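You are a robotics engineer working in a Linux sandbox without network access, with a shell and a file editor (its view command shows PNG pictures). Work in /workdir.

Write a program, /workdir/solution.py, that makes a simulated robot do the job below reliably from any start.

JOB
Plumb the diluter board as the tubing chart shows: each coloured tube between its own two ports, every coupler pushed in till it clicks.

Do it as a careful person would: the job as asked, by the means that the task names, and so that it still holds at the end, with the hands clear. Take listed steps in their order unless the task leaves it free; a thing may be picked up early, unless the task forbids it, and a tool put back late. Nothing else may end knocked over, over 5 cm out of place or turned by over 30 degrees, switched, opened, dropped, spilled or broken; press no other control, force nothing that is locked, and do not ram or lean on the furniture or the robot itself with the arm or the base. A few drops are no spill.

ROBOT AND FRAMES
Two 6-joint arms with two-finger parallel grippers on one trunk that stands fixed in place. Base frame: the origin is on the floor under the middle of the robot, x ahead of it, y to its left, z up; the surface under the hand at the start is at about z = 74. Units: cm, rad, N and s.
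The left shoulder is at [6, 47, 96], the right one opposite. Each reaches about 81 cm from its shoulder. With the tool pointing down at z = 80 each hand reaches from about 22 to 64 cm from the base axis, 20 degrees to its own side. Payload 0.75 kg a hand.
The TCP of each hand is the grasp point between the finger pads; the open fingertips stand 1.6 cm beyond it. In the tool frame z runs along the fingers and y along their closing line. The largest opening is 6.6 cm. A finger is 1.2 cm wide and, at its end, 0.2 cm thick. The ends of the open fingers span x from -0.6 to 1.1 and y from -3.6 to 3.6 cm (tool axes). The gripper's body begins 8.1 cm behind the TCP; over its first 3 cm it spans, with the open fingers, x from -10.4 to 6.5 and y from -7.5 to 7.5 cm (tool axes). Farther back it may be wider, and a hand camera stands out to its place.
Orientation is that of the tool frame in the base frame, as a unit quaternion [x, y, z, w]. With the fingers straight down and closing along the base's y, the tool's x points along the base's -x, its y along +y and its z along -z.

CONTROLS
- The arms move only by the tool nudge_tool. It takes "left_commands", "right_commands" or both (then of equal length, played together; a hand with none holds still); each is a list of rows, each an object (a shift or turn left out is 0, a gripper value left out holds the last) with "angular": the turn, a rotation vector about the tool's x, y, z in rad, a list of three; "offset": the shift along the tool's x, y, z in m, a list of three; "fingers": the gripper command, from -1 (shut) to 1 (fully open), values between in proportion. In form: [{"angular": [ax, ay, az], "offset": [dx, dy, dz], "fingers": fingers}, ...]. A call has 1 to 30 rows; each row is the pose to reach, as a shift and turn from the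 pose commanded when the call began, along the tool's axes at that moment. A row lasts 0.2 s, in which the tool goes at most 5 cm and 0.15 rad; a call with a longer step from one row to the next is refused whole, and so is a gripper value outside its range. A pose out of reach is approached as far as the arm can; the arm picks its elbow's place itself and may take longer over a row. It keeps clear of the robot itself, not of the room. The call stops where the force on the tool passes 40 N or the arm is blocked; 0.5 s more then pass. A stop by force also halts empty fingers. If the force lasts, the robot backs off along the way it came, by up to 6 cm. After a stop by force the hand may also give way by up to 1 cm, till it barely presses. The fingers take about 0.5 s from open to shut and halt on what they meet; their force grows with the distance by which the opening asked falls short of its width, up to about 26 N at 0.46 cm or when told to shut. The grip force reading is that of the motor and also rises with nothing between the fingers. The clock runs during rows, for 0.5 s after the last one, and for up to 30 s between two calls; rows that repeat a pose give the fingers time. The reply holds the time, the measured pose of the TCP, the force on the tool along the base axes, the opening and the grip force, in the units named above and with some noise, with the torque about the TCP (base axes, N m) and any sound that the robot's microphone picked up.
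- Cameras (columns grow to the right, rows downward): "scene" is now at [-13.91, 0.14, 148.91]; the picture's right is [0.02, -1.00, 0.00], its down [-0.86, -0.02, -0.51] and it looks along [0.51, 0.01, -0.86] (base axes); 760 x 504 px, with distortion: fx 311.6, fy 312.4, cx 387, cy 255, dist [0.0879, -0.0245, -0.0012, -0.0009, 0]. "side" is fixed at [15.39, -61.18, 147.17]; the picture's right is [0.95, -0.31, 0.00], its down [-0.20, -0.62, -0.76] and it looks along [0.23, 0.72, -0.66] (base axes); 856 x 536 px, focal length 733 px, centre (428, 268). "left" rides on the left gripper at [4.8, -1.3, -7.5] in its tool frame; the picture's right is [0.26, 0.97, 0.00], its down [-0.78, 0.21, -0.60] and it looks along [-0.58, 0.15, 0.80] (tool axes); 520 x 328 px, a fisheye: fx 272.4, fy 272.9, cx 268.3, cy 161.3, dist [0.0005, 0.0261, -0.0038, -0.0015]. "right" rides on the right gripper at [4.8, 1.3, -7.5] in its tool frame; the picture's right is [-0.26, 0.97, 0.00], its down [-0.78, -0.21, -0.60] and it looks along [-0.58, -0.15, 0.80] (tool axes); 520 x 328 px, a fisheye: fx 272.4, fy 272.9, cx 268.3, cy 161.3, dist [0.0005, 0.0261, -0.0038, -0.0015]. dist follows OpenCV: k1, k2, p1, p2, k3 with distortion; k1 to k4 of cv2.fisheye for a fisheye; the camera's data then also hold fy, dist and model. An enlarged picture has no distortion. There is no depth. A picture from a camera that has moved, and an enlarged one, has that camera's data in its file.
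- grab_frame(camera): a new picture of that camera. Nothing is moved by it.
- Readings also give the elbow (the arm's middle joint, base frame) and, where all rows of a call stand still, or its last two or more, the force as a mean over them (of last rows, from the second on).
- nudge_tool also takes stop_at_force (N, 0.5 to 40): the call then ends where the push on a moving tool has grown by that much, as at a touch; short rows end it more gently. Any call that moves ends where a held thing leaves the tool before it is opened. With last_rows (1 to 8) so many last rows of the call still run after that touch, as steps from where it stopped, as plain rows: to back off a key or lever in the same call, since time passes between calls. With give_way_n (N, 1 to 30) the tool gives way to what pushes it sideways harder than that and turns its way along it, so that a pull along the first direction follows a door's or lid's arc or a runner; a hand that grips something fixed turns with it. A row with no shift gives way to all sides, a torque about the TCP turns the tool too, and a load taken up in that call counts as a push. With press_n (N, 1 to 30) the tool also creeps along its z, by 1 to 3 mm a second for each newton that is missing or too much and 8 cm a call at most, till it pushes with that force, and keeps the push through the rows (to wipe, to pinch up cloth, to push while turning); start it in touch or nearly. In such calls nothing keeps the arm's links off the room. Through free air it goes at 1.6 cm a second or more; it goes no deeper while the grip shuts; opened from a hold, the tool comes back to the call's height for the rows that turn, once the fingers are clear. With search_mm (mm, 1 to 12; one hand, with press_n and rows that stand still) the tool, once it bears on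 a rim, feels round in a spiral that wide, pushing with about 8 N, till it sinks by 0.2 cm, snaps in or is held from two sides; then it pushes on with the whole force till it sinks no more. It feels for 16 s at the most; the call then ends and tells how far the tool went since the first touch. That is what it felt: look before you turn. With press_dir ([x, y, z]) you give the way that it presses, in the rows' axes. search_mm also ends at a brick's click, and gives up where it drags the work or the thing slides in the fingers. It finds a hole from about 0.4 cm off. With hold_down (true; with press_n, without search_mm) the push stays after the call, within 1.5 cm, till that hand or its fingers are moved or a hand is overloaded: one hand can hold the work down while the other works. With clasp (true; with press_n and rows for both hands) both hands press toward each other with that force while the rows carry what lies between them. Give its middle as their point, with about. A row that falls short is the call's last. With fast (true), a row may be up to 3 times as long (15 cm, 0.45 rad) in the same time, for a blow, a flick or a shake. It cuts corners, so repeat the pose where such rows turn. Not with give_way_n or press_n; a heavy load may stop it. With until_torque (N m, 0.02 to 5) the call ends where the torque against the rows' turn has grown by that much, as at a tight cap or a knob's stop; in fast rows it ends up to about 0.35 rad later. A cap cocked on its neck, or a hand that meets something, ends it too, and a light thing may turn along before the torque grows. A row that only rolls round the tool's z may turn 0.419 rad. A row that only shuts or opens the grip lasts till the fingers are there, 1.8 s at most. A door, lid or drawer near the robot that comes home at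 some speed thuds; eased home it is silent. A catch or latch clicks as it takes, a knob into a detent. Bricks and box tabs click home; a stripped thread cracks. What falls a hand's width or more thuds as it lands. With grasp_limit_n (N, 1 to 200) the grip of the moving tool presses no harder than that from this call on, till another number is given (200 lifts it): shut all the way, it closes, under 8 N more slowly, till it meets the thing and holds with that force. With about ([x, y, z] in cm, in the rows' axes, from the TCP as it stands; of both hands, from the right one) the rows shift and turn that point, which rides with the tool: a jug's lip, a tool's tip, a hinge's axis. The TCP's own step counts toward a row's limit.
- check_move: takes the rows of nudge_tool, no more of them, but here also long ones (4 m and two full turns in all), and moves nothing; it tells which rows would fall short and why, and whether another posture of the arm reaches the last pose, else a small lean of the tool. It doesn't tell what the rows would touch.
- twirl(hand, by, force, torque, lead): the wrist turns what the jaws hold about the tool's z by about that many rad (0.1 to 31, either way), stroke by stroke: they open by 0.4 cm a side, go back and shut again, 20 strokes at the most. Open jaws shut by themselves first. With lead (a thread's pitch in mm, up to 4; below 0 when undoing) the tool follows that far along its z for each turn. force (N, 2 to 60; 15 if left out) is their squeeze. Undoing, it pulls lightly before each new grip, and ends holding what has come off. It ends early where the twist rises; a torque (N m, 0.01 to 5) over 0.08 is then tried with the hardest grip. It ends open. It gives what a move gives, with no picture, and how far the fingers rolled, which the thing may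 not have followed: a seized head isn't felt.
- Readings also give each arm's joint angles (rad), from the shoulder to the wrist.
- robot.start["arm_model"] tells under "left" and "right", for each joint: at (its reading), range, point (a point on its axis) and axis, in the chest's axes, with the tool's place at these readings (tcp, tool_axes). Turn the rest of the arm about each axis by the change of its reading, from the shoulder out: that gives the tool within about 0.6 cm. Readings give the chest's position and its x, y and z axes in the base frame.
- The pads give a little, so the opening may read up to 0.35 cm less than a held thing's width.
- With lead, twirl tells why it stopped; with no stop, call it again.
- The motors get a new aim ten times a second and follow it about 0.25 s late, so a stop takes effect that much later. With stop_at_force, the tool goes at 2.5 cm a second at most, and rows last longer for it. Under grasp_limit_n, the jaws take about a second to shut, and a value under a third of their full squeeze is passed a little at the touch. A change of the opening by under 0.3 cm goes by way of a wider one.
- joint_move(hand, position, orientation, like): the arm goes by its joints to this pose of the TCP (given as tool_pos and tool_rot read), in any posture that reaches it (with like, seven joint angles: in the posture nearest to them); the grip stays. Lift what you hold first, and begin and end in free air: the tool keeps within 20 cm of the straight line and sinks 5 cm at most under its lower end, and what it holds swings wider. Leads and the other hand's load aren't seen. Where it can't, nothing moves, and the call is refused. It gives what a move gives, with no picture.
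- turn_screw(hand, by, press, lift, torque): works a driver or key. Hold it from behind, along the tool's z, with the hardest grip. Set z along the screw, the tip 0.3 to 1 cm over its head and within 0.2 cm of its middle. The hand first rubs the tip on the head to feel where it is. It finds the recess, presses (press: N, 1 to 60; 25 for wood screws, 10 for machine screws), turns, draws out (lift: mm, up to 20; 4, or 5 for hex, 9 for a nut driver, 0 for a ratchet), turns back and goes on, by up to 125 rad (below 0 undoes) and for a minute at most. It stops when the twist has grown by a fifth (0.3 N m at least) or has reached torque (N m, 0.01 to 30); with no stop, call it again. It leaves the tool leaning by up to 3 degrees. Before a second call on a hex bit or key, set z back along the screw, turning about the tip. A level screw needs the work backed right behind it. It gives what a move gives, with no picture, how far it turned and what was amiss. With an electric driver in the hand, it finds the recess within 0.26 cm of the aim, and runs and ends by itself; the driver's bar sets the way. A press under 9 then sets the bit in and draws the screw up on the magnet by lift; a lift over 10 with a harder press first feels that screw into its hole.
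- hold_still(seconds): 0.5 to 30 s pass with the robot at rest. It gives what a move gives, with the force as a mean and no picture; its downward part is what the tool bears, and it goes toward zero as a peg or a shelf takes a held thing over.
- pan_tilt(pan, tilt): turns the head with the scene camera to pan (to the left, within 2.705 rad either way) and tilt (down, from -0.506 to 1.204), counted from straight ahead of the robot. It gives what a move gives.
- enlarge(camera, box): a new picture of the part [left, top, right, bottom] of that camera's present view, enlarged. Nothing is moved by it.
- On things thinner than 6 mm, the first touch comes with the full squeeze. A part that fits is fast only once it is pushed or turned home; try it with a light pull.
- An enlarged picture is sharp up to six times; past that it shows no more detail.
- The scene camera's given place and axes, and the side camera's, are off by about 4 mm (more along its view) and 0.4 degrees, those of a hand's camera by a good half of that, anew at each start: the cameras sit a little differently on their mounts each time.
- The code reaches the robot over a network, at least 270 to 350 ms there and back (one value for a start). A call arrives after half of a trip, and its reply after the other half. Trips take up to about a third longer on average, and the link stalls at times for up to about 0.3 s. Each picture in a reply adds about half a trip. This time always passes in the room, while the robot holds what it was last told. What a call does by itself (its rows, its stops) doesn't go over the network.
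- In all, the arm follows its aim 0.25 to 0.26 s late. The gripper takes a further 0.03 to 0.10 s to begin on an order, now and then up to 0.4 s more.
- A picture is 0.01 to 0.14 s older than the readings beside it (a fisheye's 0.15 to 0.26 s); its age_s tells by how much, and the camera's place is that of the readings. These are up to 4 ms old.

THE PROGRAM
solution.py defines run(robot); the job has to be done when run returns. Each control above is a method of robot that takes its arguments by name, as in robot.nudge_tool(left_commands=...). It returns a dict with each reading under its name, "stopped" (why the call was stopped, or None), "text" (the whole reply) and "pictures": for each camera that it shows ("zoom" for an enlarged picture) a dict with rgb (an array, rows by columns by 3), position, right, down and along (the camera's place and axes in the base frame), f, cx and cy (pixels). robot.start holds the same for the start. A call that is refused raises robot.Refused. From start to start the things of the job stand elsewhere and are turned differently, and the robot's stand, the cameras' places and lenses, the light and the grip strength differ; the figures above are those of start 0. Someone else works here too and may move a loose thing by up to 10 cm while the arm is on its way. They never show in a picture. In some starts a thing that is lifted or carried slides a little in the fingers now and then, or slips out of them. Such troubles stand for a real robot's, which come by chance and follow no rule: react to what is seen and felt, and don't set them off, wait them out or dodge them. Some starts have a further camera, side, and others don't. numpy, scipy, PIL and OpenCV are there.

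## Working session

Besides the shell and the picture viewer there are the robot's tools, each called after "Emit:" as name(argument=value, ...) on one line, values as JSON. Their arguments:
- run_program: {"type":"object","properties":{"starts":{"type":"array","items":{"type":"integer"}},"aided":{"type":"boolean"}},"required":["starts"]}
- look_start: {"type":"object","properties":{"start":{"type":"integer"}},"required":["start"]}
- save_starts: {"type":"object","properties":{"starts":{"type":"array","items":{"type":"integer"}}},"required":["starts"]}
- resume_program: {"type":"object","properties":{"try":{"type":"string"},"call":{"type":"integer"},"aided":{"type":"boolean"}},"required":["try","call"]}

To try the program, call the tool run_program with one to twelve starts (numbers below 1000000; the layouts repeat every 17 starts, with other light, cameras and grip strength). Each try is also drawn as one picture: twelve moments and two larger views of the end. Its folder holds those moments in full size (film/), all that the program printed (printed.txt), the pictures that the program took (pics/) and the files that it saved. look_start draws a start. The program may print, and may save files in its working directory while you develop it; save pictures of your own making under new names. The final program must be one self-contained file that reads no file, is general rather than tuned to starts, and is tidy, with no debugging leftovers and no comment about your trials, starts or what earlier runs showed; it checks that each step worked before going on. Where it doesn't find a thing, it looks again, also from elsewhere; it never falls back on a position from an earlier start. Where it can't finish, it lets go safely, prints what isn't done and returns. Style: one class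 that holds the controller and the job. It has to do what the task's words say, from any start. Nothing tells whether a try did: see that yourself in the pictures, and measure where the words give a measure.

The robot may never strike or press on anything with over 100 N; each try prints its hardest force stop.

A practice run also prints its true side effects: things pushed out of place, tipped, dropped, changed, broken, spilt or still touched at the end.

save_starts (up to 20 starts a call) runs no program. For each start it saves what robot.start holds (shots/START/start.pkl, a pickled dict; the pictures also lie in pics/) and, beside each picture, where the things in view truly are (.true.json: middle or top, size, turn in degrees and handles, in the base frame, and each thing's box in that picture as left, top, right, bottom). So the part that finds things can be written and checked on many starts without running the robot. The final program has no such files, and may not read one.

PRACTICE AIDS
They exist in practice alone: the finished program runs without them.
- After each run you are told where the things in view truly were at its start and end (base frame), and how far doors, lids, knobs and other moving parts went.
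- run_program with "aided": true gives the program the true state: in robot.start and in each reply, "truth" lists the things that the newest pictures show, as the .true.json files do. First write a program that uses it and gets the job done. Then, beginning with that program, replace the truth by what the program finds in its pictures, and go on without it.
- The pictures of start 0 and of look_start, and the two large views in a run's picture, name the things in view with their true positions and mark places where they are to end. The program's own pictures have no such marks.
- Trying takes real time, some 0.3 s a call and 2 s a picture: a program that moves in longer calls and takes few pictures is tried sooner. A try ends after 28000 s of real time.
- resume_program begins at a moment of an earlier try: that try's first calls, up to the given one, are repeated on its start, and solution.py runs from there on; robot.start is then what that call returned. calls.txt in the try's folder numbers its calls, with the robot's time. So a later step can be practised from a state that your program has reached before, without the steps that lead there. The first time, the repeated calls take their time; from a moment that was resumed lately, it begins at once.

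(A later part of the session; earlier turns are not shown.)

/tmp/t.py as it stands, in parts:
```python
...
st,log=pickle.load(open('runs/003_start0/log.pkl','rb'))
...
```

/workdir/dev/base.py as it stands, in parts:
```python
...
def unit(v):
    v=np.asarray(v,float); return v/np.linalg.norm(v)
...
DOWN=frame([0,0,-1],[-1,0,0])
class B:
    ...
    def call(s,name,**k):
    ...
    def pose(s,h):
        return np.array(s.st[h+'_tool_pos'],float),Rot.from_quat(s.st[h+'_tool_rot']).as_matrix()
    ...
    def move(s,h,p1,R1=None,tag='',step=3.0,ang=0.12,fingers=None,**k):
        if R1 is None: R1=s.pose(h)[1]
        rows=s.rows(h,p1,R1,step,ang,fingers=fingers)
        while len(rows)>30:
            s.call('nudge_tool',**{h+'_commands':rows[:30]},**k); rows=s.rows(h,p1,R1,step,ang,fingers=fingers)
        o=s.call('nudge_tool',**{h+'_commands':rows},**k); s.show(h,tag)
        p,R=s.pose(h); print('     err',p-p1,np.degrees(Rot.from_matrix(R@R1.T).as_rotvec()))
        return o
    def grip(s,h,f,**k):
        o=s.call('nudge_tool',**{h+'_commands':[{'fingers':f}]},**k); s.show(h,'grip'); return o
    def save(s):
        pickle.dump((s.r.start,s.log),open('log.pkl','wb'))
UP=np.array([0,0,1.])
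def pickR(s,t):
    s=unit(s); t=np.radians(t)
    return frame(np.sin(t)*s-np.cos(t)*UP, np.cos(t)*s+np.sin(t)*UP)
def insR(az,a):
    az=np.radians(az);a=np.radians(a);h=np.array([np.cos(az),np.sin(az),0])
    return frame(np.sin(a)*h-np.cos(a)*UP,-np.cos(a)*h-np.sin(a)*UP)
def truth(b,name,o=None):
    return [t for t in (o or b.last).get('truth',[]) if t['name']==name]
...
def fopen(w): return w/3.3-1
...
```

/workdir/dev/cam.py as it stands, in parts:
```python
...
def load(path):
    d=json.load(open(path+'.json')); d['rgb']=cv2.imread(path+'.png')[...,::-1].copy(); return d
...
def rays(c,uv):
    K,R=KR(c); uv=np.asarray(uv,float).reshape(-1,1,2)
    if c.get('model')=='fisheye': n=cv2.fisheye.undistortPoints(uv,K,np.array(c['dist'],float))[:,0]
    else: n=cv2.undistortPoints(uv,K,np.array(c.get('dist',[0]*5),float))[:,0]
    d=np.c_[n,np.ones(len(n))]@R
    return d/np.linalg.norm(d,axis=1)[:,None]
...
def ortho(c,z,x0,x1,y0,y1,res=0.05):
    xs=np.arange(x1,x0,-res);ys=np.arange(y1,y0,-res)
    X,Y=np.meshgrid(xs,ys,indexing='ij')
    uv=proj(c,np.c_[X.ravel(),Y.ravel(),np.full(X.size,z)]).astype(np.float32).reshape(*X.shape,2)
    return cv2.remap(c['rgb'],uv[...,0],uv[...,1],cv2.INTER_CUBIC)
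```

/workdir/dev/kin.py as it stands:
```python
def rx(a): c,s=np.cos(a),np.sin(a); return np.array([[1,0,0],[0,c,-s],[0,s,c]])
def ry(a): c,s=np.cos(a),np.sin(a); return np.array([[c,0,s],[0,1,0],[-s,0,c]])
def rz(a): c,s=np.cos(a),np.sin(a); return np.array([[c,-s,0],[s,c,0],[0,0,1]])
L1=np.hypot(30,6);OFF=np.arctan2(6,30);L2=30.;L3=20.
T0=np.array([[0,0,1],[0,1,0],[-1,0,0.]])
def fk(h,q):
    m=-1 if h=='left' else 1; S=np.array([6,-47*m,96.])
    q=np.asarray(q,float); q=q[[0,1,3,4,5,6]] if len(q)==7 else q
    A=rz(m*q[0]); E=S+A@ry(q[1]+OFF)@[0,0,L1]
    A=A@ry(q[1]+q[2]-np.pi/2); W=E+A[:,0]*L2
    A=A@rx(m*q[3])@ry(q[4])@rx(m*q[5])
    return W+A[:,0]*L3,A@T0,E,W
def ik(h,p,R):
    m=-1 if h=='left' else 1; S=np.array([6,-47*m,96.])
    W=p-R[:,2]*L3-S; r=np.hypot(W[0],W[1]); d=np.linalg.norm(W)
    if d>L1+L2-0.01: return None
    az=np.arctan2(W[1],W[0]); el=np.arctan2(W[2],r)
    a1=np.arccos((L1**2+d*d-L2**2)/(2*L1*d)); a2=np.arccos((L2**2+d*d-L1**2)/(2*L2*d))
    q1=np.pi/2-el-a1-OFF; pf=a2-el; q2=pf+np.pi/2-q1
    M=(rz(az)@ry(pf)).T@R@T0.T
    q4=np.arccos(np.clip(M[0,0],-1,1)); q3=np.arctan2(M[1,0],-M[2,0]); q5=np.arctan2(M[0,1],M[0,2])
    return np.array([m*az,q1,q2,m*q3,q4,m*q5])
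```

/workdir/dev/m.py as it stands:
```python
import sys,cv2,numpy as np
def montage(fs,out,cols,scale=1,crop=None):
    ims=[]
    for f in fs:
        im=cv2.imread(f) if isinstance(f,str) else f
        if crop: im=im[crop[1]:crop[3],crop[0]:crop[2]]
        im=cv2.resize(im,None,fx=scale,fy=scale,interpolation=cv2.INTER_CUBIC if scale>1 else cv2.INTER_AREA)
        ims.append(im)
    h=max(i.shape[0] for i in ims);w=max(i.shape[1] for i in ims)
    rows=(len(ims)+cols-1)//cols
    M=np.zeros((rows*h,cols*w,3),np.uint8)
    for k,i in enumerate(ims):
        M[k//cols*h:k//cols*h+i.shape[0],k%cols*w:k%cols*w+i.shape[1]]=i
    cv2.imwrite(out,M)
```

```bash
cd /workdir; R=runs/008_start0; cut -c1-170 $R/printed.txt; python3 -c "
import sys,glob,pickle;sys.path.insert(0,'dev')
from m import *
fs=sorted(glob.glob('$R/pics/*.png'))
montage(fs[4:],'view/a.png',2,1)
"
```

```text
[1]  t=3.5 right p=[ 20.   -44.65  99.97] z=[ 0.01  0.02 -1.  ] x=[-1.    0.   -0.01] F=[3.7, 0.7, 2.6] w=6.6 ff=0.1 q=[0.147, -0.744, 0.0, 2.388, 0.014, 1.489, 0.147] st
     err [ 0.    0.35 -0.03] [ 0.92 -0.46 -0.11]
[3]  t=8.9 left p=[33.98 27.04 86.38] z=[ 0.08  0.6  -0.8 ] x=[0.09 0.79 0.6 ] F=[-0.1, -1.3, 2.9] w=3.6 ff=0.1 q=[0.88, 0.428, 0.0, 1.81, -0.464, 1.401, -0.607] stop=Non
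     err [ 0.16 -0.35  0.61] [-0.96 -0.49  0.61]
[4]  t=10.4 left p=[34.08 27.39 78.57] z=[ 0.09  0.61 -0.79] x=[0.11 0.78 0.62] F=[0.5, -1.5, 1.7] w=3.6 ff=0.0 q=[0.88, 0.609, 0.0, 1.833, -0.506, 1.232, -0.527] stop=No
     err [ 0.26 -0.   -0.2 ] [ 0.15 -0.14 -0.62]
[5]  t=11.4 left p=[33.86 27.54 77.29] z=[ 0.08  0.61 -0.78] x=[0.11 0.78 0.62] F=[0.8, -1.0, 1.9] w=3.6 ff=0.0 q=[0.88, 0.639, 0.0, 1.836, -0.506, 1.208, -0.508] stop=No
     err [0.04 0.15 0.02] [ 0.31  0.11 -0.36]
[6]  t=12.6 left p=[33.61 27.62 75.78] z=[ 0.07  0.62 -0.79] x=[0.1  0.78 0.62] F=[-1.2, 0.9, 2.2] w=3.6 ff=0.1 q=[0.88, 0.675, 0.0, 1.838, -0.506, 1.178, -0.489] stop=No
     err [-0.21  0.23  0.01] [0.3  0.28 0.13]
    T green coupler [34.0, 28.8, 74.7] -7.0 90 [73.7, 75.7]
    T green coupler [30.6, 2.0, 74.7] -7.0 90 [73.7, 75.7]
[8] grip t=14.4 left p=[33.61 27.65 75.67] z=[ 0.07  0.61 -0.79] x=[0.09 0.78 0.62] F=[-0.5, -0.1, 3.8] w=1.28 ff=26.0 q=[0.88, 0.677, 0.0, 1.838, -0.506, 1.175, -0.478] 
[9]  t=15.8 left p=[33.63 27.71 82.86] z=[ 0.06  0.63 -0.78] x=[0.11 0.77 0.63] F=[-0.4, -0.4, -4.1] w=1.28 ff=26.2 q=[0.88, 0.51, 0.0, 1.833, -0.48, 1.346, -0.585] stop=
     err [-0.19  0.32 -0.91] [1.22 1.1  0.09]
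[10]  t=19.5 left p=[37.68 21.83 88.78] z=[-0.27 -0.74 -0.61] x=[ 0.22  0.57 -0.79] F=[-5.9, 1.4, 0.2] w=1.28 ff=25.6 q=[0.271, 0.38, 0.0, 1.95, 1.021, 1.182, -2.264] sto
     err [-0.32 -0.17  0.78] [-0.55 -0.69 -0.37]
[11]  t=21.2 left p=[46.14 19.2  84.18] z=[-0.08 -0.79 -0.61] x=[ 0.05  0.61 -0.79] F=[-5.9, 1.7, 1.8] w=1.28 ff=26.2 q=[0.281, 0.602, 0.0, 1.742, 1.166, 1.011, -2.157] s
     err [-0.06  0.2   0.18] [-0.43  0.32 -0.29]
[12]  t=22.2 left p=[46.56 19.07 82.02] z=[-0.07 -0.78 -0.62] x=[ 0.05  0.61 -0.79] F=[-5.5, 0.9, 1.9] w=1.28 ff=25.5 q=[0.284, 0.658, 0.0, 1.724, 1.185, 0.984, -2.19] st
     err [ 0.12 -0.03 -0.06] [0.05 0.41 0.11]
    T green coupler [46.7, 18.0, 81.4] -72.0 1 [79.3, 83.5]
    T green coupler [40.2, 4.0, 76.0] -90.0 25 [73.6, 78.3]
[13]  t=23.2 left p=[46.67 18.96 81.77] z=[-0.06 -0.78 -0.62] x=[ 0.06  0.61 -0.79] F=[-4.3, 0.9, 2.1] w=1.28 ff=25.7 q=[0.288, 0.663, 0.0, 1.724, 1.194, 0.974, -2.21] st
     err [ 0.21 -0.11  0.15] [ 0.08 -0.46 -0.01]
    T green coupler [46.9, 17.9, 81.1] -72.0 1 [79.0, 83.3]
    T green coupler [40.0, 1.2, 75.8] -88.0 38 [73.5, 78.1]
[14]  t=24.6 left p=[46.75 18.8  81.45] z=[-0.06 -0.79 -0.61] x=[ 0.06  0.61 -0.79] F=[1.4, 0.1, 1.9] w=1.28 ff=26.3 q=[0.288, 0.674, 0.0, 1.724, 1.215, 0.97, -2.232] sto
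     err [ 0.38 -0.26  0.18] [-0.44 -0.81  0.35]
    T green coupler [47.0, 17.7, 80.9] -72.0 2 [78.7, 83.0]
    T green coupler [40.2, 1.2, 75.8] -87.0 39 [73.5, 78.0]
[15]  t=25.7 left p=[46.42 18.97 81.11] z=[-0.06 -0.79 -0.61] x=[ 0.05  0.61 -0.79] F=[1.4, 0.2, 1.4] w=1.28 ff=26.2 q=[0.288, 0.675, 0.0, 1.733, 1.208, 0.97, -2.229] sto
     err [ 0.07 -0.13  0.16] [-0.09 -0.2   0.14]
    T green coupler [46.6, 17.9, 80.5] -72.0 1 [78.4, 82.6]
    T green coupler [40.2, 1.2, 75.8] -87.0 39 [73.5, 78.0]
[18]  t=28.1 left p=[46.29 19.05 80.62] z=[-0.07 -0.78 -0.62] x=[ 0.05  0.61 -0.79] F=[-1.0, 0.4, 3.6] w=1.28 ff=26.1 q=[0.286, 0.684, 0.0, 1.735, 1.211, 0.969, -2.236] s
   >> ['left_mean force: [0.46, 0.07, 2.75]', 'right_mean force: [1.38, 0.37, 0.3]']
{'name': 'green coupler', 'centre': [46.5, 18.0, 80.0], 'size': [1.5, 1.5, 4.2], 'yaw': -72.0, 'tilt': 1, 'foot_top_z': [77.9, 82.1]}
[19]  t=29.5 left p=[46.37 19.12 80.5 ] z=[-0.06 -0.79 -0.61] x=[ 0.05  0.61 -0.79] F=[-0.2, -1.5, 3.6] w=1.28 ff=25.6 q=[0.284, 0.689, 0.0, 1.735, 1.218, 0.969, -2.246] 
   >> ['left_mean force: [0.02, -0.12, 3.66]', 'right_mean force: [1.17, 0.67, 0.32]']
{'name': 'green coupler', 'centre': [46.6, 18.1, 79.9], 'size': [1.5, 1.5, 4.2], 'yaw': -72.0, 'tilt': 1, 'foot_top_z': [77.8, 82.0]}
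[20]  t=31.0 left p=[46.39 19.13 80.31] z=[-0.06 -0.79 -0.61] x=[ 0.05  0.61 -0.79] F=[-1.6, 1.7, 5.7] w=1.28 ff=25.4 q=[0.283, 0.695, 0.0, 1.735, 1.225, 0.967, -2.253] s
   >> ['left_mean force: [-0.22, 0.7, 5.07]', 'right_mean force: [1.14, 0.19, 0.36]']
{'name': 'green coupler', 'centre': [46.6, 18.1, 79.7], 'size': [1.5, 1.5, 4.2], 'yaw': -72.0, 'tilt': 1, 'foot_top_z': [77.6, 81.8]}
[21]  t=32.4 left p=[46.37 19.11 79.98] z=[-0.06 -0.79 -0.61] x=[ 0.05  0.61 -0.79] F=[-0.8, 0.3, 6.0] w=1.28 ff=25.7 q=[0.283, 0.703, 0.0, 1.735, 1.232, 0.965, -2.262] s
   >> ['left_mean force: [-0.79, 0.5, 5.59]', 'right_mean force: [0.73, 0.29, 0.07]']
{'name': 'green coupler', 'centre': [46.6, 18.1, 79.4], 'size': [1.5, 1.5, 4.2], 'yaw': -72.0, 'tilt': 1, 'foot_top_z': [77.3, 81.5]}
[22]  t=33.9 left p=[46.39 19.13 79.82] z=[-0.07 -0.79 -0.61] x=[ 0.05  0.61 -0.79] F=[-4.6, 3.1, 9.2] w=1.28 ff=26.3 q=[0.283, 0.707, 0.0, 1.733, 1.234, 0.965, -2.265] s
   >> ['left_mean force: [-4.46, 2.12, 8.97]', 'right_mean force: [1.11, 0.23, 0.12]']
{'name': 'green coupler', 'centre': [46.6, 18.1, 79.2], 'size': [1.5, 1.5, 4.2], 'yaw': -72.0, 'tilt': 1, 'foot_top_z': [77.1, 81.4]}
[23]  t=35.3 left p=[46.37 19.13 79.72] z=[-0.06 -0.79 -0.61] x=[ 0.05  0.61 -0.79] F=[-5.5, 3.5, 11.9] w=1.28 ff=26.1 q=[0.281, 0.712, 0.0, 1.733, 1.239, 0.967, -2.269] 
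   >> ['left_mean force: [-5.1, 3.55, 12.1]', 'right_mean force: [0.88, 0.49, 0.2]']
{'name': 'green coupler', 'centre': [46.6, 18.1, 79.1], 'size': [1.5, 1.5, 4.2], 'yaw': -72.0, 'tilt': 1, 'foot_top_z': [77.0, 81.3]}
[24]  t=36.7 left p=[46.41 19.15 79.44] z=[-0.06 -0.79 -0.6 ] x=[ 0.04  0.6  -0.8 ] F=[-3.5, 3.3, 10.8] w=1.28 ff=26.4 q=[0.281, 0.719, 0.0, 1.733, 1.246, 0.965, -2.279] 
   >> ['left_mean force: [-3.73, 3.35, 11.37]', 'right_mean force: [0.9, 0.11, 0.09]']
{'name': 'green coupler', 'centre': [46.6, 18.1, 78.9], 'size': [1.5, 1.5, 4.2], 'yaw': -72.0, 'tilt': 2, 'foot_top_z': [76.7, 81.0]}
[25]  t=38.2 left p=[46.42 19.15 79.43] z=[-0.06 -0.8  -0.6 ] x=[ 0.04  0.6  -0.8 ] F=[-7.0, 6.4, 17.2] w=1.28 ff=26.1 q=[0.279, 0.721, 0.0, 1.733, 1.25, 0.967, -2.279] s
   >> ['left_mean force: [-6.66, 5.72, 16.1]', 'right_mean force: [0.54, 0.5, 0.1]', 'heard: snap']
{'name': 'green coupler', 'centre': [46.6, 18.1, 78.9], 'size': [1.5, 1.5, 4.2], 'yaw': -72.0, 'tilt': 2, 'foot_top_z': [76.7, 81.0]}
[26]  t=39.6 left p=[46.43 19.16 79.41] z=[-0.06 -0.8  -0.6 ] x=[ 0.04  0.6  -0.8 ] F=[-8.9, 7.5, 20.7] w=1.28 ff=26.2 q=[0.279, 0.723, 0.0, 1.731, 1.253, 0.972, -2.281] 
   >> ['left_mean force: [-7.75, 7.09, 19.93]', 'right_mean force: [0.71, 0.5, 0.15]']
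{'name': 'green coupler', 'centre': [46.6, 18.1, 78.9], 'size': [1.5, 1.5, 4.2], 'yaw': -72.0, 'tilt': 2, 'foot_top_z': [76.7, 81.0]}
[27]  t=41.0 left p=[46.44 19.16 79.4 ] z=[-0.06 -0.8  -0.6 ] x=[ 0.04  0.6  -0.8 ] F=[-9.1, 8.5, 23.4] w=1.29 ff=26.1 q=[0.278, 0.724, 0.0, 1.731, 1.258, 0.974, -2.283] 
   >> ['left_mean force: [-9.84, 8.0, 23.58]', 'right_mean force: [0.85, 0.48, 0.23]']
{'name': 'green coupler', 'centre': [46.6, 18.1, 78.9], 'size': [1.5, 1.5, 4.2], 'yaw': -72.0, 'tilt': 2, 'foot_top_z': [76.7, 81.0]}
[28]  t=42.5 left p=[46.45 19.17 79.39] z=[-0.06 -0.8  -0.59] x=[ 0.03  0.59 -0.8 ] F=[-15.5, 10.4, 28.0] w=1.29 ff=25.4 q=[0.276, 0.726, 0.0, 1.731, 1.26, 0.977, -2.283]
   >> ['left_mean force: [-14.79, 10.47, 27.33]', 'right_mean force: [0.61, 0.59, 0.11]']
{'name': 'green coupler', 'centre': [46.6, 18.1, 78.9], 'size': [1.5, 1.5, 4.2], 'yaw': -72.0, 'tilt': 2, 'foot_top_z': [76.7, 81.0]}
[29]  t=43.9 left p=[46.44 19.15 79.39] z=[-0.07 -0.8  -0.59] x=[ 0.03  0.59 -0.81] F=[-17.6, 13.0, 32.1] w=1.29 ff=25.9 q=[0.276, 0.728, 0.0, 1.73, 1.262, 0.981, -2.285]
   >> ['left_mean force: [-17.35, 12.75, 31.79]', 'right_mean force: [0.86, 0.13, 0.17]']
{'name': 'green coupler', 'centre': [46.6, 18.1, 78.9], 'size': [1.5, 1.5, 4.2], 'yaw': -72.0, 'tilt': 2, 'foot_top_z': [76.7, 81.0]}
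```

View /workdir/view/a.png

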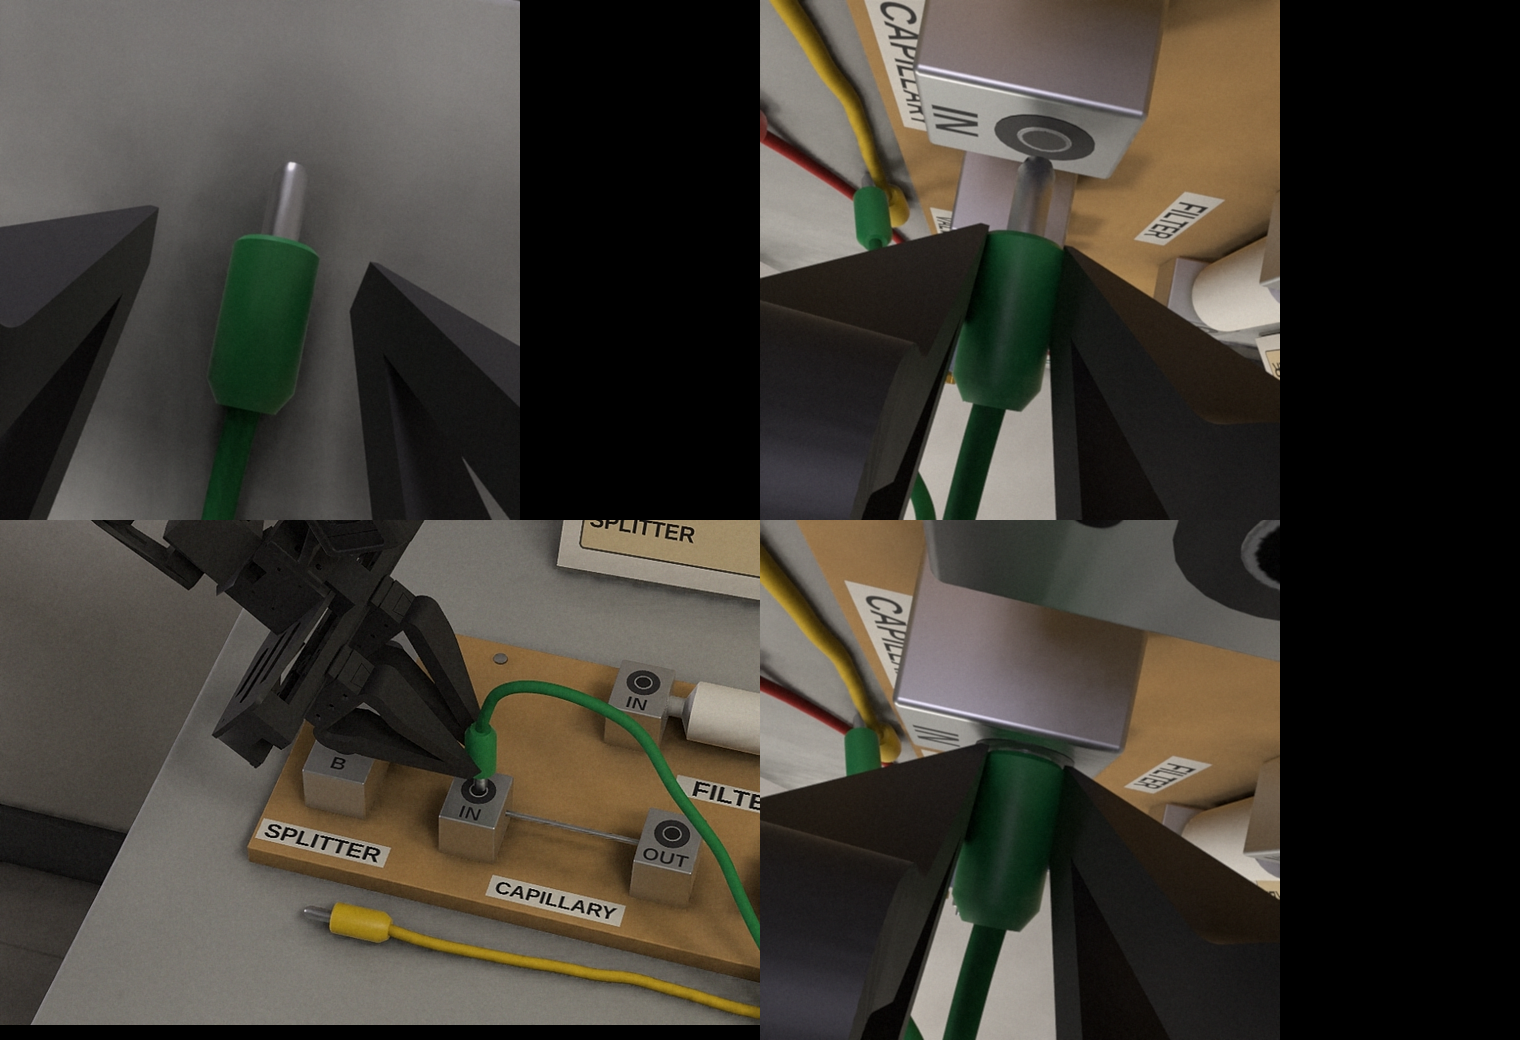

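```bash
cd /workdir; cat > dev/e7.py <<'E'
def run(robot):
    b=B(robot)
    def tr(tag):
        t=truth(b,'blue coupler'); p=b.pose('left')[0]
        t.sort(key=lambda t:np.linalg.norm(t['centre']-p))
        if len(t)==2:
            d=np.array(t[1]['centre'])-t[0]['centre']
            print('TT',tag,t[0]['centre'],t[0]['tilt'],'free',t[1]['centre'],t[1]['tilt'],'dir %.0f dist %.1f'%(np.degrees(np.arctan2(d[1],d[0])),np.hypot(*d[:2])))
    b.move('right',[10,-55,100],DOWN)
    b.call('pan_tilt',pan=0.3,tilt=0.9)
    c=np.array([27.8,19.3,74.75]); s=unit(c-[28.6,-10.7,74.75]); 
    R=pickR(s,38)
    p=c-0.3*s-R[:,2]*1.6-R[:,0]*0.55+[0,0,0.1]
    b.move('left',p+[0,0,10],R,fingers=fopen(3.6))
    b.move('left',p+[0,0,3],R)
    b.move('left',p+[0,0,1.5],R)
    b.call('enlarge',camera='left',box=[200,60,320,180])
    b.move('left',p+[0,0,0],R,step=1)
    b.call('enlarge',camera='left',box=[220,70,330,180])
    b.grip('left',-1)
    b.call('enlarge',camera='left',box=[220,70,330,180])
    b.move('left',p+[0,0,5],R); b.call('grab_frame',camera='side'); tr('lift')
    b.move('left',[38,26,83],pickR([0.5,1,0],38)); tr('fwd')
    Rm=Rot.from_rotvec(np.cross(unit([0.5,1,0]),-UP)*0.8).as_matrix()@pickR([0.5,1,0],38)
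    b.move('left',[45,28,84],Rm); tr('half')
    b.move('left',[52,27,83.5],insR(-110,52)); tr('-110')
    b.call('grab_frame',camera='side')
    b.move('left',[54.2,26,83],insR(-100,52)); tr('-100')
    for az in [-85,-70,-55,-40]:
        b.move('left',[54.2,26,83],insR(az,52)); tr(az)
    b.call('grab_frame',camera='side')
    b.call('hold_still',seconds=10); tr('wait')
    b.move('left',[54.2,26,88],insR(az,52)); tr('88')
    b.move('left',[54.2,26,94],insR(az,52)); tr('94')
    b.call('hold_still',seconds=5); tr('wait')
    b.call('hold_still',seconds=10); tr('wait')
    b.call('grab_frame',camera='side')
    b.save()
E
cat dev/base.py dev/kin.py dev/e7.py > solution.py
python3 - <<'E'
import sys;sys.path.insert(0,'dev')
from cam import *
# deck front edge: planes through the edge in two cameras
def plane(c,a,b):
    r=rays(c,[a,b]); n=np.cross(r[0],r[1]); n/=np.linalg.norm(n); return n,n@np.array(c['position'])
z=load('runs/002_start0/pics/008_zoom'); s=load('runs/002_start0/pics/014_side')
n1,d1=plane(z,np.array([5,963-590])/1.1,np.array([830,995-590])/1.1)
n2,d2=plane(s,np.array([1185-942,700-590])/1.1,np.array([1272-942,1020-590])/1.1)
for y in (0,20): print(np.linalg.solve([n1,n2,[0,1,0]],[d1,d2,y]))
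E
```

```text
[17.88  0.   82.29]
[17.44 20.   82.78]
```

Emit:
run_program(starts=[0], aided=true)

```text
start 0: the program ran to its end; ended at 63 s after 28 calls; force stops 0; side effects: dil blue tube a is still touched; picture: runs/009_start0/film.png
truly, at the start (base frame, cm): black tube middle [24.9, 11.6, 74.3]; black coupler middle [25.8, 30.6, 74.7], turned -3.0 degrees; black coupler middle [23.7, -7.3, 74.7], turned -3.0 degrees; blue tube middle [28.3, 4.3, 74.3]; blue coupler middle [27.8, 19.3, 74.7], turned 1.0 degrees; blue coupler middle [28.6, -10.7, 74.7], turned 1.0 degrees; green tube middle [32.4, 15.4, 74.4]; green coupler middle [34.0, 28.8, 74.7], turned -7.0 degrees; green coupler middle [30.6, 2.0, 74.7], turned -7.0 degrees; red tube middle [38.2, -5.2, 74.4]; red coupler middle [35.9, 7.1, 74.7], turned 10.0 degrees; red coupler middle [40.4, -17.5, 74.7], turned 10.0 degrees; yellow tube middle [40.1, 10.0, 74.4]; yellow coupler middle [39.7, 22.5, 74.7], turned 1.0 degrees; yellow coupler middle [40.3, -2.5, 74.7], turned 1.0 degrees
truly, at the end (base frame, cm): black tube middle [24.9, 11.6, 74.3]; black coupler middle [25.8, 30.6, 74.7], turned -3.0 degrees; black coupler middle [23.7, -7.3, 74.7], turned -3.0 degrees; blue tube middle [53.0, 18.9, 91.0]; blue coupler middle [55.2, 25.3, 93.3], turned -19.0 degrees; blue coupler middle [51.3, 15.0, 77.6], turned -157.0 degrees; green tube middle [32.5, 15.4, 74.4]; green coupler middle [34.0, 28.8, 74.7], turned -7.0 degrees; green coupler middle [30.6, 2.0, 74.7], turned -8.0 degrees; red tube middle [38.2, -5.2, 74.4]; red coupler middle [35.9, 7.1, 74.7], turned 10.0 degrees; red coupler middle [40.4, -17.5, 74.7], turned 10.0 degrees; yellow tube middle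 [40.2, 10.0, 74.4]; yellow coupler middle [39.7, 22.5, 74.7], turned 3.0 degrees; yellow coupler middle [40.3, -2.5, 74.7], turned 1.0 degrees; thumb nut middle [41.7, -47.8, 82.8], turned -90.0 degrees
    err [-0.23 -0.34 -0.26] [0.18 0.31 0.07]
TT -110 [51.6, 25.7, 82.5] 2 free [36.8, 14.3, 75.9] 31 dir -142 dist 18.7
[17]  t=26.0 left p=[54.27 25.89 83.07] z=[-0.15 -0.78 -0.61] x=[ 0.11  0.6  -0.79] F=[-7.8, 1.8, 1.9] w=1.28 ff=26.3 q=[0.108, 0.843, 0.0, 1.3, 0.963, 1.292, -2.079] stop=None pics=[]
     err [ 0.07 -0.11  0.07] [-0.37  0.36 -0.81]
TT -100 [54.2, 24.9, 82.3] 2 free [38.9, 14.2, 75.9] 31 dir -145 dist 18.7
[18]  t=27.4 left p=[54.32 26.31 81.94] z=[ 0.07 -0.78 -0.62] x=[-0.07  0.61 -0.79] F=[8.7, -1.2, -4.6] w=1.28 ff=25.8 q=[0.108, 0.742, 0.0, 1.55, 1.129, 1.019, -2.084] stop=None pics=[]
     err [ 0.12  0.31 -1.06] [0.08 0.6  0.66]
TT -85 [54.6, 25.3, 81.2] 1 free [38.8, 13.6, 75.8] 38 dir -143 dist 19.7
[19]  t=28.9 left p=[54.14 25.93 83.03] z=[ 0.26 -0.74 -0.61] x=[-0.21  0.58 -0.79] F=[7.9, -0.8, -4.8] w=1.28 ff=26.4 q=[0.143, 0.627, 0.0, 1.744, 1.339, 0.803, -2.103] stop=None pics=[]
     err [-0.06 -0.07  0.03] [-0.25  0.24 -0.29]
TT -70 [54.8, 24.9, 82.3] 2 free [40.2, 13.0, 75.9] 34 dir -141 dist 18.8
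[20]  t=30.3 left p=[54.25 25.96 83.04] z=[ 0.46 -0.64 -0.61] x=[-0.35  0.51 -0.79] F=[7.5, -1.8, -5.4] w=1.28 ff=26.1 q=[0.208, 0.552, 0.0, 1.897, 1.667, 0.565, -2.213] stop=None pics=[]
     err [ 0.05 -0.04  0.04] [ 0.22 -0.44  0.05]
TT -55 [55.2, 25.1, 82.3] 2 free [40.4, 12.9, 75.8] 36 dir -141 dist 19.2
[21]  t=31.8 left p=[54.28 26.03 83.08] z=[ 0.6  -0.51 -0.62] x=[-0.47  0.4  -0.79] F=[7.4, -1.1, -4.7] w=1.28 ff=25.9 q=[0.291, 0.506, 0.0, 1.988, 2.149, 0.38, -2.443] stop=None pics=[]
     err [0.08 0.03 0.08] [0.01 0.12 0.03]
TT -40 [55.5, 25.4, 82.3] 1 free [40.5, 13.1, 75.8] 39 dir -141 dist 19.4
TT wait [55.4, 25.4, 82.5] 1 free [40.5, 13.1, 75.8] 40 dir -140 dist 19.3
[24]  t=44.3 left p=[53.95 26.03 87.66] z=[ 0.6  -0.51 -0.62] x=[-0.47  0.4  -0.79] F=[3.0, -0.4, -3.9] w=1.28 ff=26.3 q=[0.293, 0.384, 0.0, 1.993, 1.874, 0.33, -2.149] stop=None pics=[]
     err [-0.25  0.03 -0.34] [-0.02  0.02  0.05]
TT 88 [55.1, 25.3, 86.9] 1 free [42.4, 14.6, 76.3] 27 dir -140 dist 16.6
[25]  t=45.8 left p=[54.01 26.12 93.61] z=[ 0.6  -0.5  -0.62] x=[-0.48  0.39 -0.78] F=[-0.2, -0.7, -4.8] w=1.28 ff=26.0 q=[0.293, 0.251, 0.0, 1.943, 1.3, 0.321, -1.541] stop=None pics=[]
     err [-0.19  0.12 -0.39] [0.22 0.53 0.47]
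TT 94 [55.0, 25.4, 92.7] 0 free [48.4, 14.2, 79.2] 11 dir -121 dist 13.0
TT wait [55.1, 25.4, 93.0] 1 free [51.2, 14.7, 77.6] 8 dir -110 dist 11.4
TT wait [55.2, 25.3, 93.3] 1 free [51.3, 15.0, 77.6] 7 dir -111 dist 11.0
```

```bash
cd /workdir; R=runs/009_start0; grep -E "TT|REF" $R/printed.txt; python3 -c "
import sys,glob,pickle;sys.path.insert(0,'dev')
from m import *
fs=sorted(glob.glob('$R/pics/*.png'))
montage(fs[4:],'view/a.png',3,0.75)
"
```

```text
TT lift [27.7, 19.3, 78.6] 91 free [28.5, -10.3, 74.7] 90 dir -88 dist 29.6
TT fwd [38.3, 26.8, 82.4] 88 free [28.7, -0.4, 74.8] 76 dir -109 dist 28.8
TT half [45.0, 28.0, 83.2] 43 free [30.8, 7.1, 75.5] 52 dir -124 dist 25.3
TT -110 [51.6, 25.7, 82.5] 2 free [36.8, 14.3, 75.9] 31 dir -142 dist 18.7
TT -100 [54.2, 24.9, 82.3] 2 free [38.9, 14.2, 75.9] 31 dir -145 dist 18.7
TT -85 [54.6, 25.3, 81.2] 1 free [38.8, 13.6, 75.8] 38 dir -143 dist 19.7
TT -70 [54.8, 24.9, 82.3] 2 free [40.2, 13.0, 75.9] 34 dir -141 dist 18.8
TT -55 [55.2, 25.1, 82.3] 2 free [40.4, 12.9, 75.8] 36 dir -141 dist 19.2
TT -40 [55.5, 25.4, 82.3] 1 free [40.5, 13.1, 75.8] 39 dir -141 dist 19.4
TT wait [55.4, 25.4, 82.5] 1 free [40.5, 13.1, 75.8] 40 dir -140 dist 19.3
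TT 88 [55.1, 25.3, 86.9] 1 free [42.4, 14.6, 76.3] 27 dir -140 dist 16.6
TT 94 [55.0, 25.4, 92.7] 0 free [48.4, 14.2, 79.2] 11 dir -121 dist 13.0
TT wait [55.1, 25.4, 93.0] 1 free [51.2, 14.7, 77.6] 8 dir -110 dist 11.4
TT wait [55.2, 25.3, 93.3] 1 free [51.3, 15.0, 77.6] 7 dir -111 dist 11.0
```

View /workdir/view/a.png

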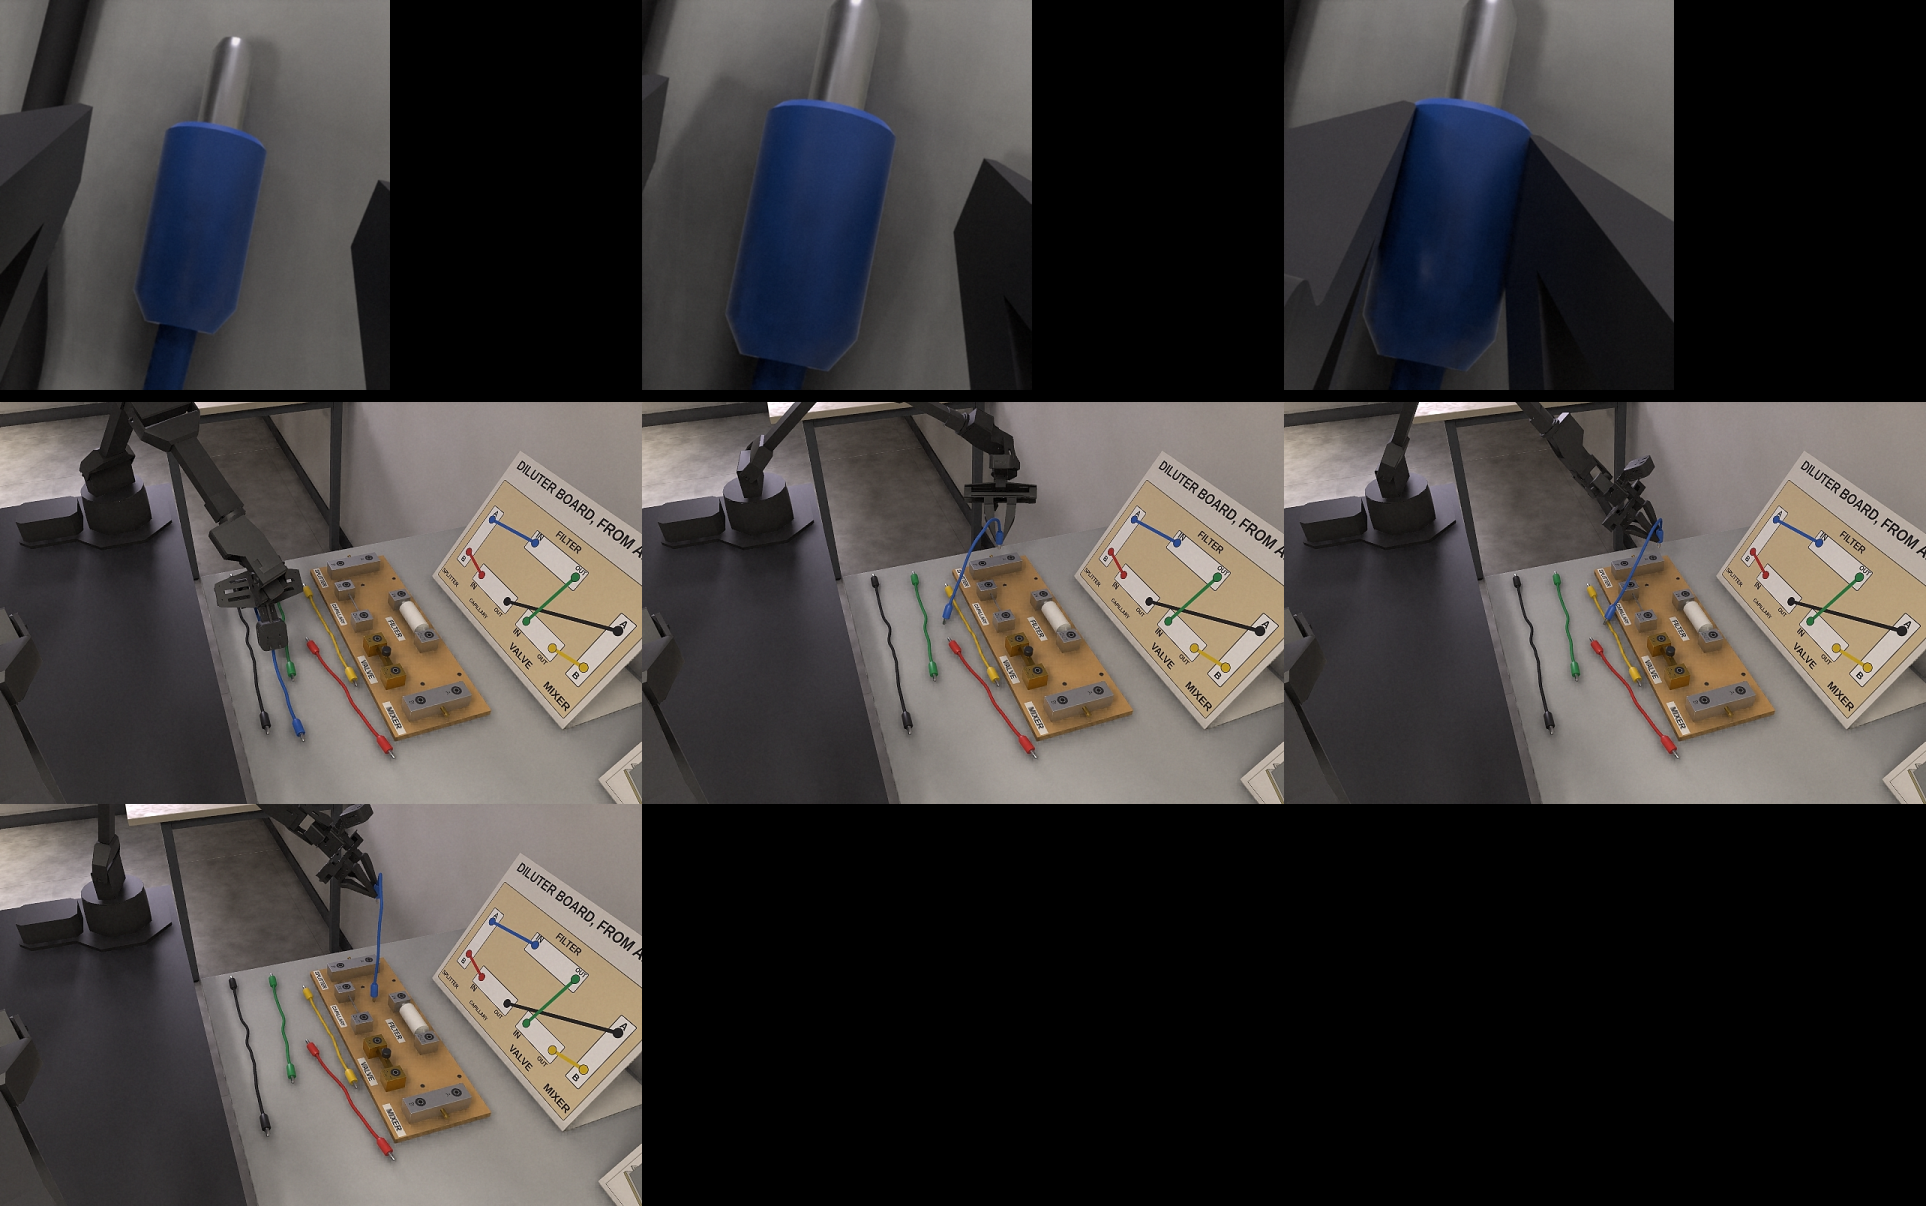

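```bash
cd /workdir; python3 - <<'E'
import sys;sys.path.insert(0,'dev')
from cam import *
from m import *
pat=np.array([(3.2,19),(-3.2,19),(4.8,6),(4.8,-6),(-4.4,12),(-4.4,2.5),(-4.4,-4),(-4.4,-12),(3.2,-19),(-3.2,-19)])
res=0.05
yy,xx=np.mgrid[-24:25,-24:25]*res; rr=np.hypot(xx,yy)
T=cv2.GaussianBlur((rr>0.8).astype(np.float32),(0,0),1.5); Mk=((rr<1.15)&(rr>0.5)).astype(np.float32)
out=[];ims=[]
for i in [0,2,4,6,7,8,9,11,13,15]:
    s=load(f'shots/{i}/pics/000_side')
    o=ortho(s,78.1,38,70,-36,32,res); g=np.log(o.astype(np.float32).mean(2)+10)
    k=((rr>0.9)&(rr<1.15)).astype(np.float32);k/=k.sum();k2=((rr>0.52)&(rr<0.75)).astype(np.float32);k-=k2/k2.sum()
    S=cv2.filter2D(g,-1,k); Sd=cv2.dilate(S,np.ones((7,7)))
    acc=sum(np.roll(Sd,(int(round(p[0]/res)),int(round(p[1]/res))),(0,1)) for p in pat)
    r,c=np.unravel_index(acc.argmax(),acc.shape)
    P=[]
    for p in pat:
        r0,c0=r-int(round(p[0]/res)),c-int(round(p[1]/res)); w=S[r0-10:r0+11,c0-10:c0+11]
        a,b=np.unravel_index(w.argmax(),w.shape); P.append((70-(r0+a-10)*res,32-(c0+b-10)*res))
    P=np.array(P); ctr=(P-pat).mean(0); print(i,ctr); out.append(P-ctr)
    if i in (8,9): 
        im=ortho(s,78.1,ctr[0]-11,ctr[0]+11,ctr[1]-23.5,ctr[1]+23.5,0.025)[...,::-1].copy()
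        if i==9: im=ortho(s,75.2,ctr[0]-11,ctr[0]+11,ctr[1]-23.5,ctr[1]+23.5,0.025)[...,::-1].copy()
        for a in range(0,im.shape[0],40):
            for b in range(20,im.shape[1],40): cv2.circle(im,(b,a),2 if (a-440)%200==0 and (b-940)%200==0 else 1,(0,0,255),-1)
        ims.append(im)
print(np.median(out,0)); print(np.std(out,0).max())
montage(ims,'view/a.png',1,1)
E
```

```text
0 [50.76  6.51]
2 [51.24 -3.9 ]
4 [51.37  0.78]
6 [50.88  5.68]
7 [50.57  0.8 ]
8 [55.95 -3.96]
9 [56.32  6.06]
11 [56.68  1.07]
13 [50.68 -8.8 ]
15 [55.89  1.22]
[[  3.18  19.02]
 [ -3.2   19.  ]
 [  4.78   6.01]
 [  4.8   -6.  ]
 [ -4.4   12.  ]
 [ -4.39   2.49]
 [ -4.41  -4.01]
 [ -4.38 -12.01]
 [  3.22 -19.  ]
 [ -3.18 -19.03]]
0.07931582439841485
```

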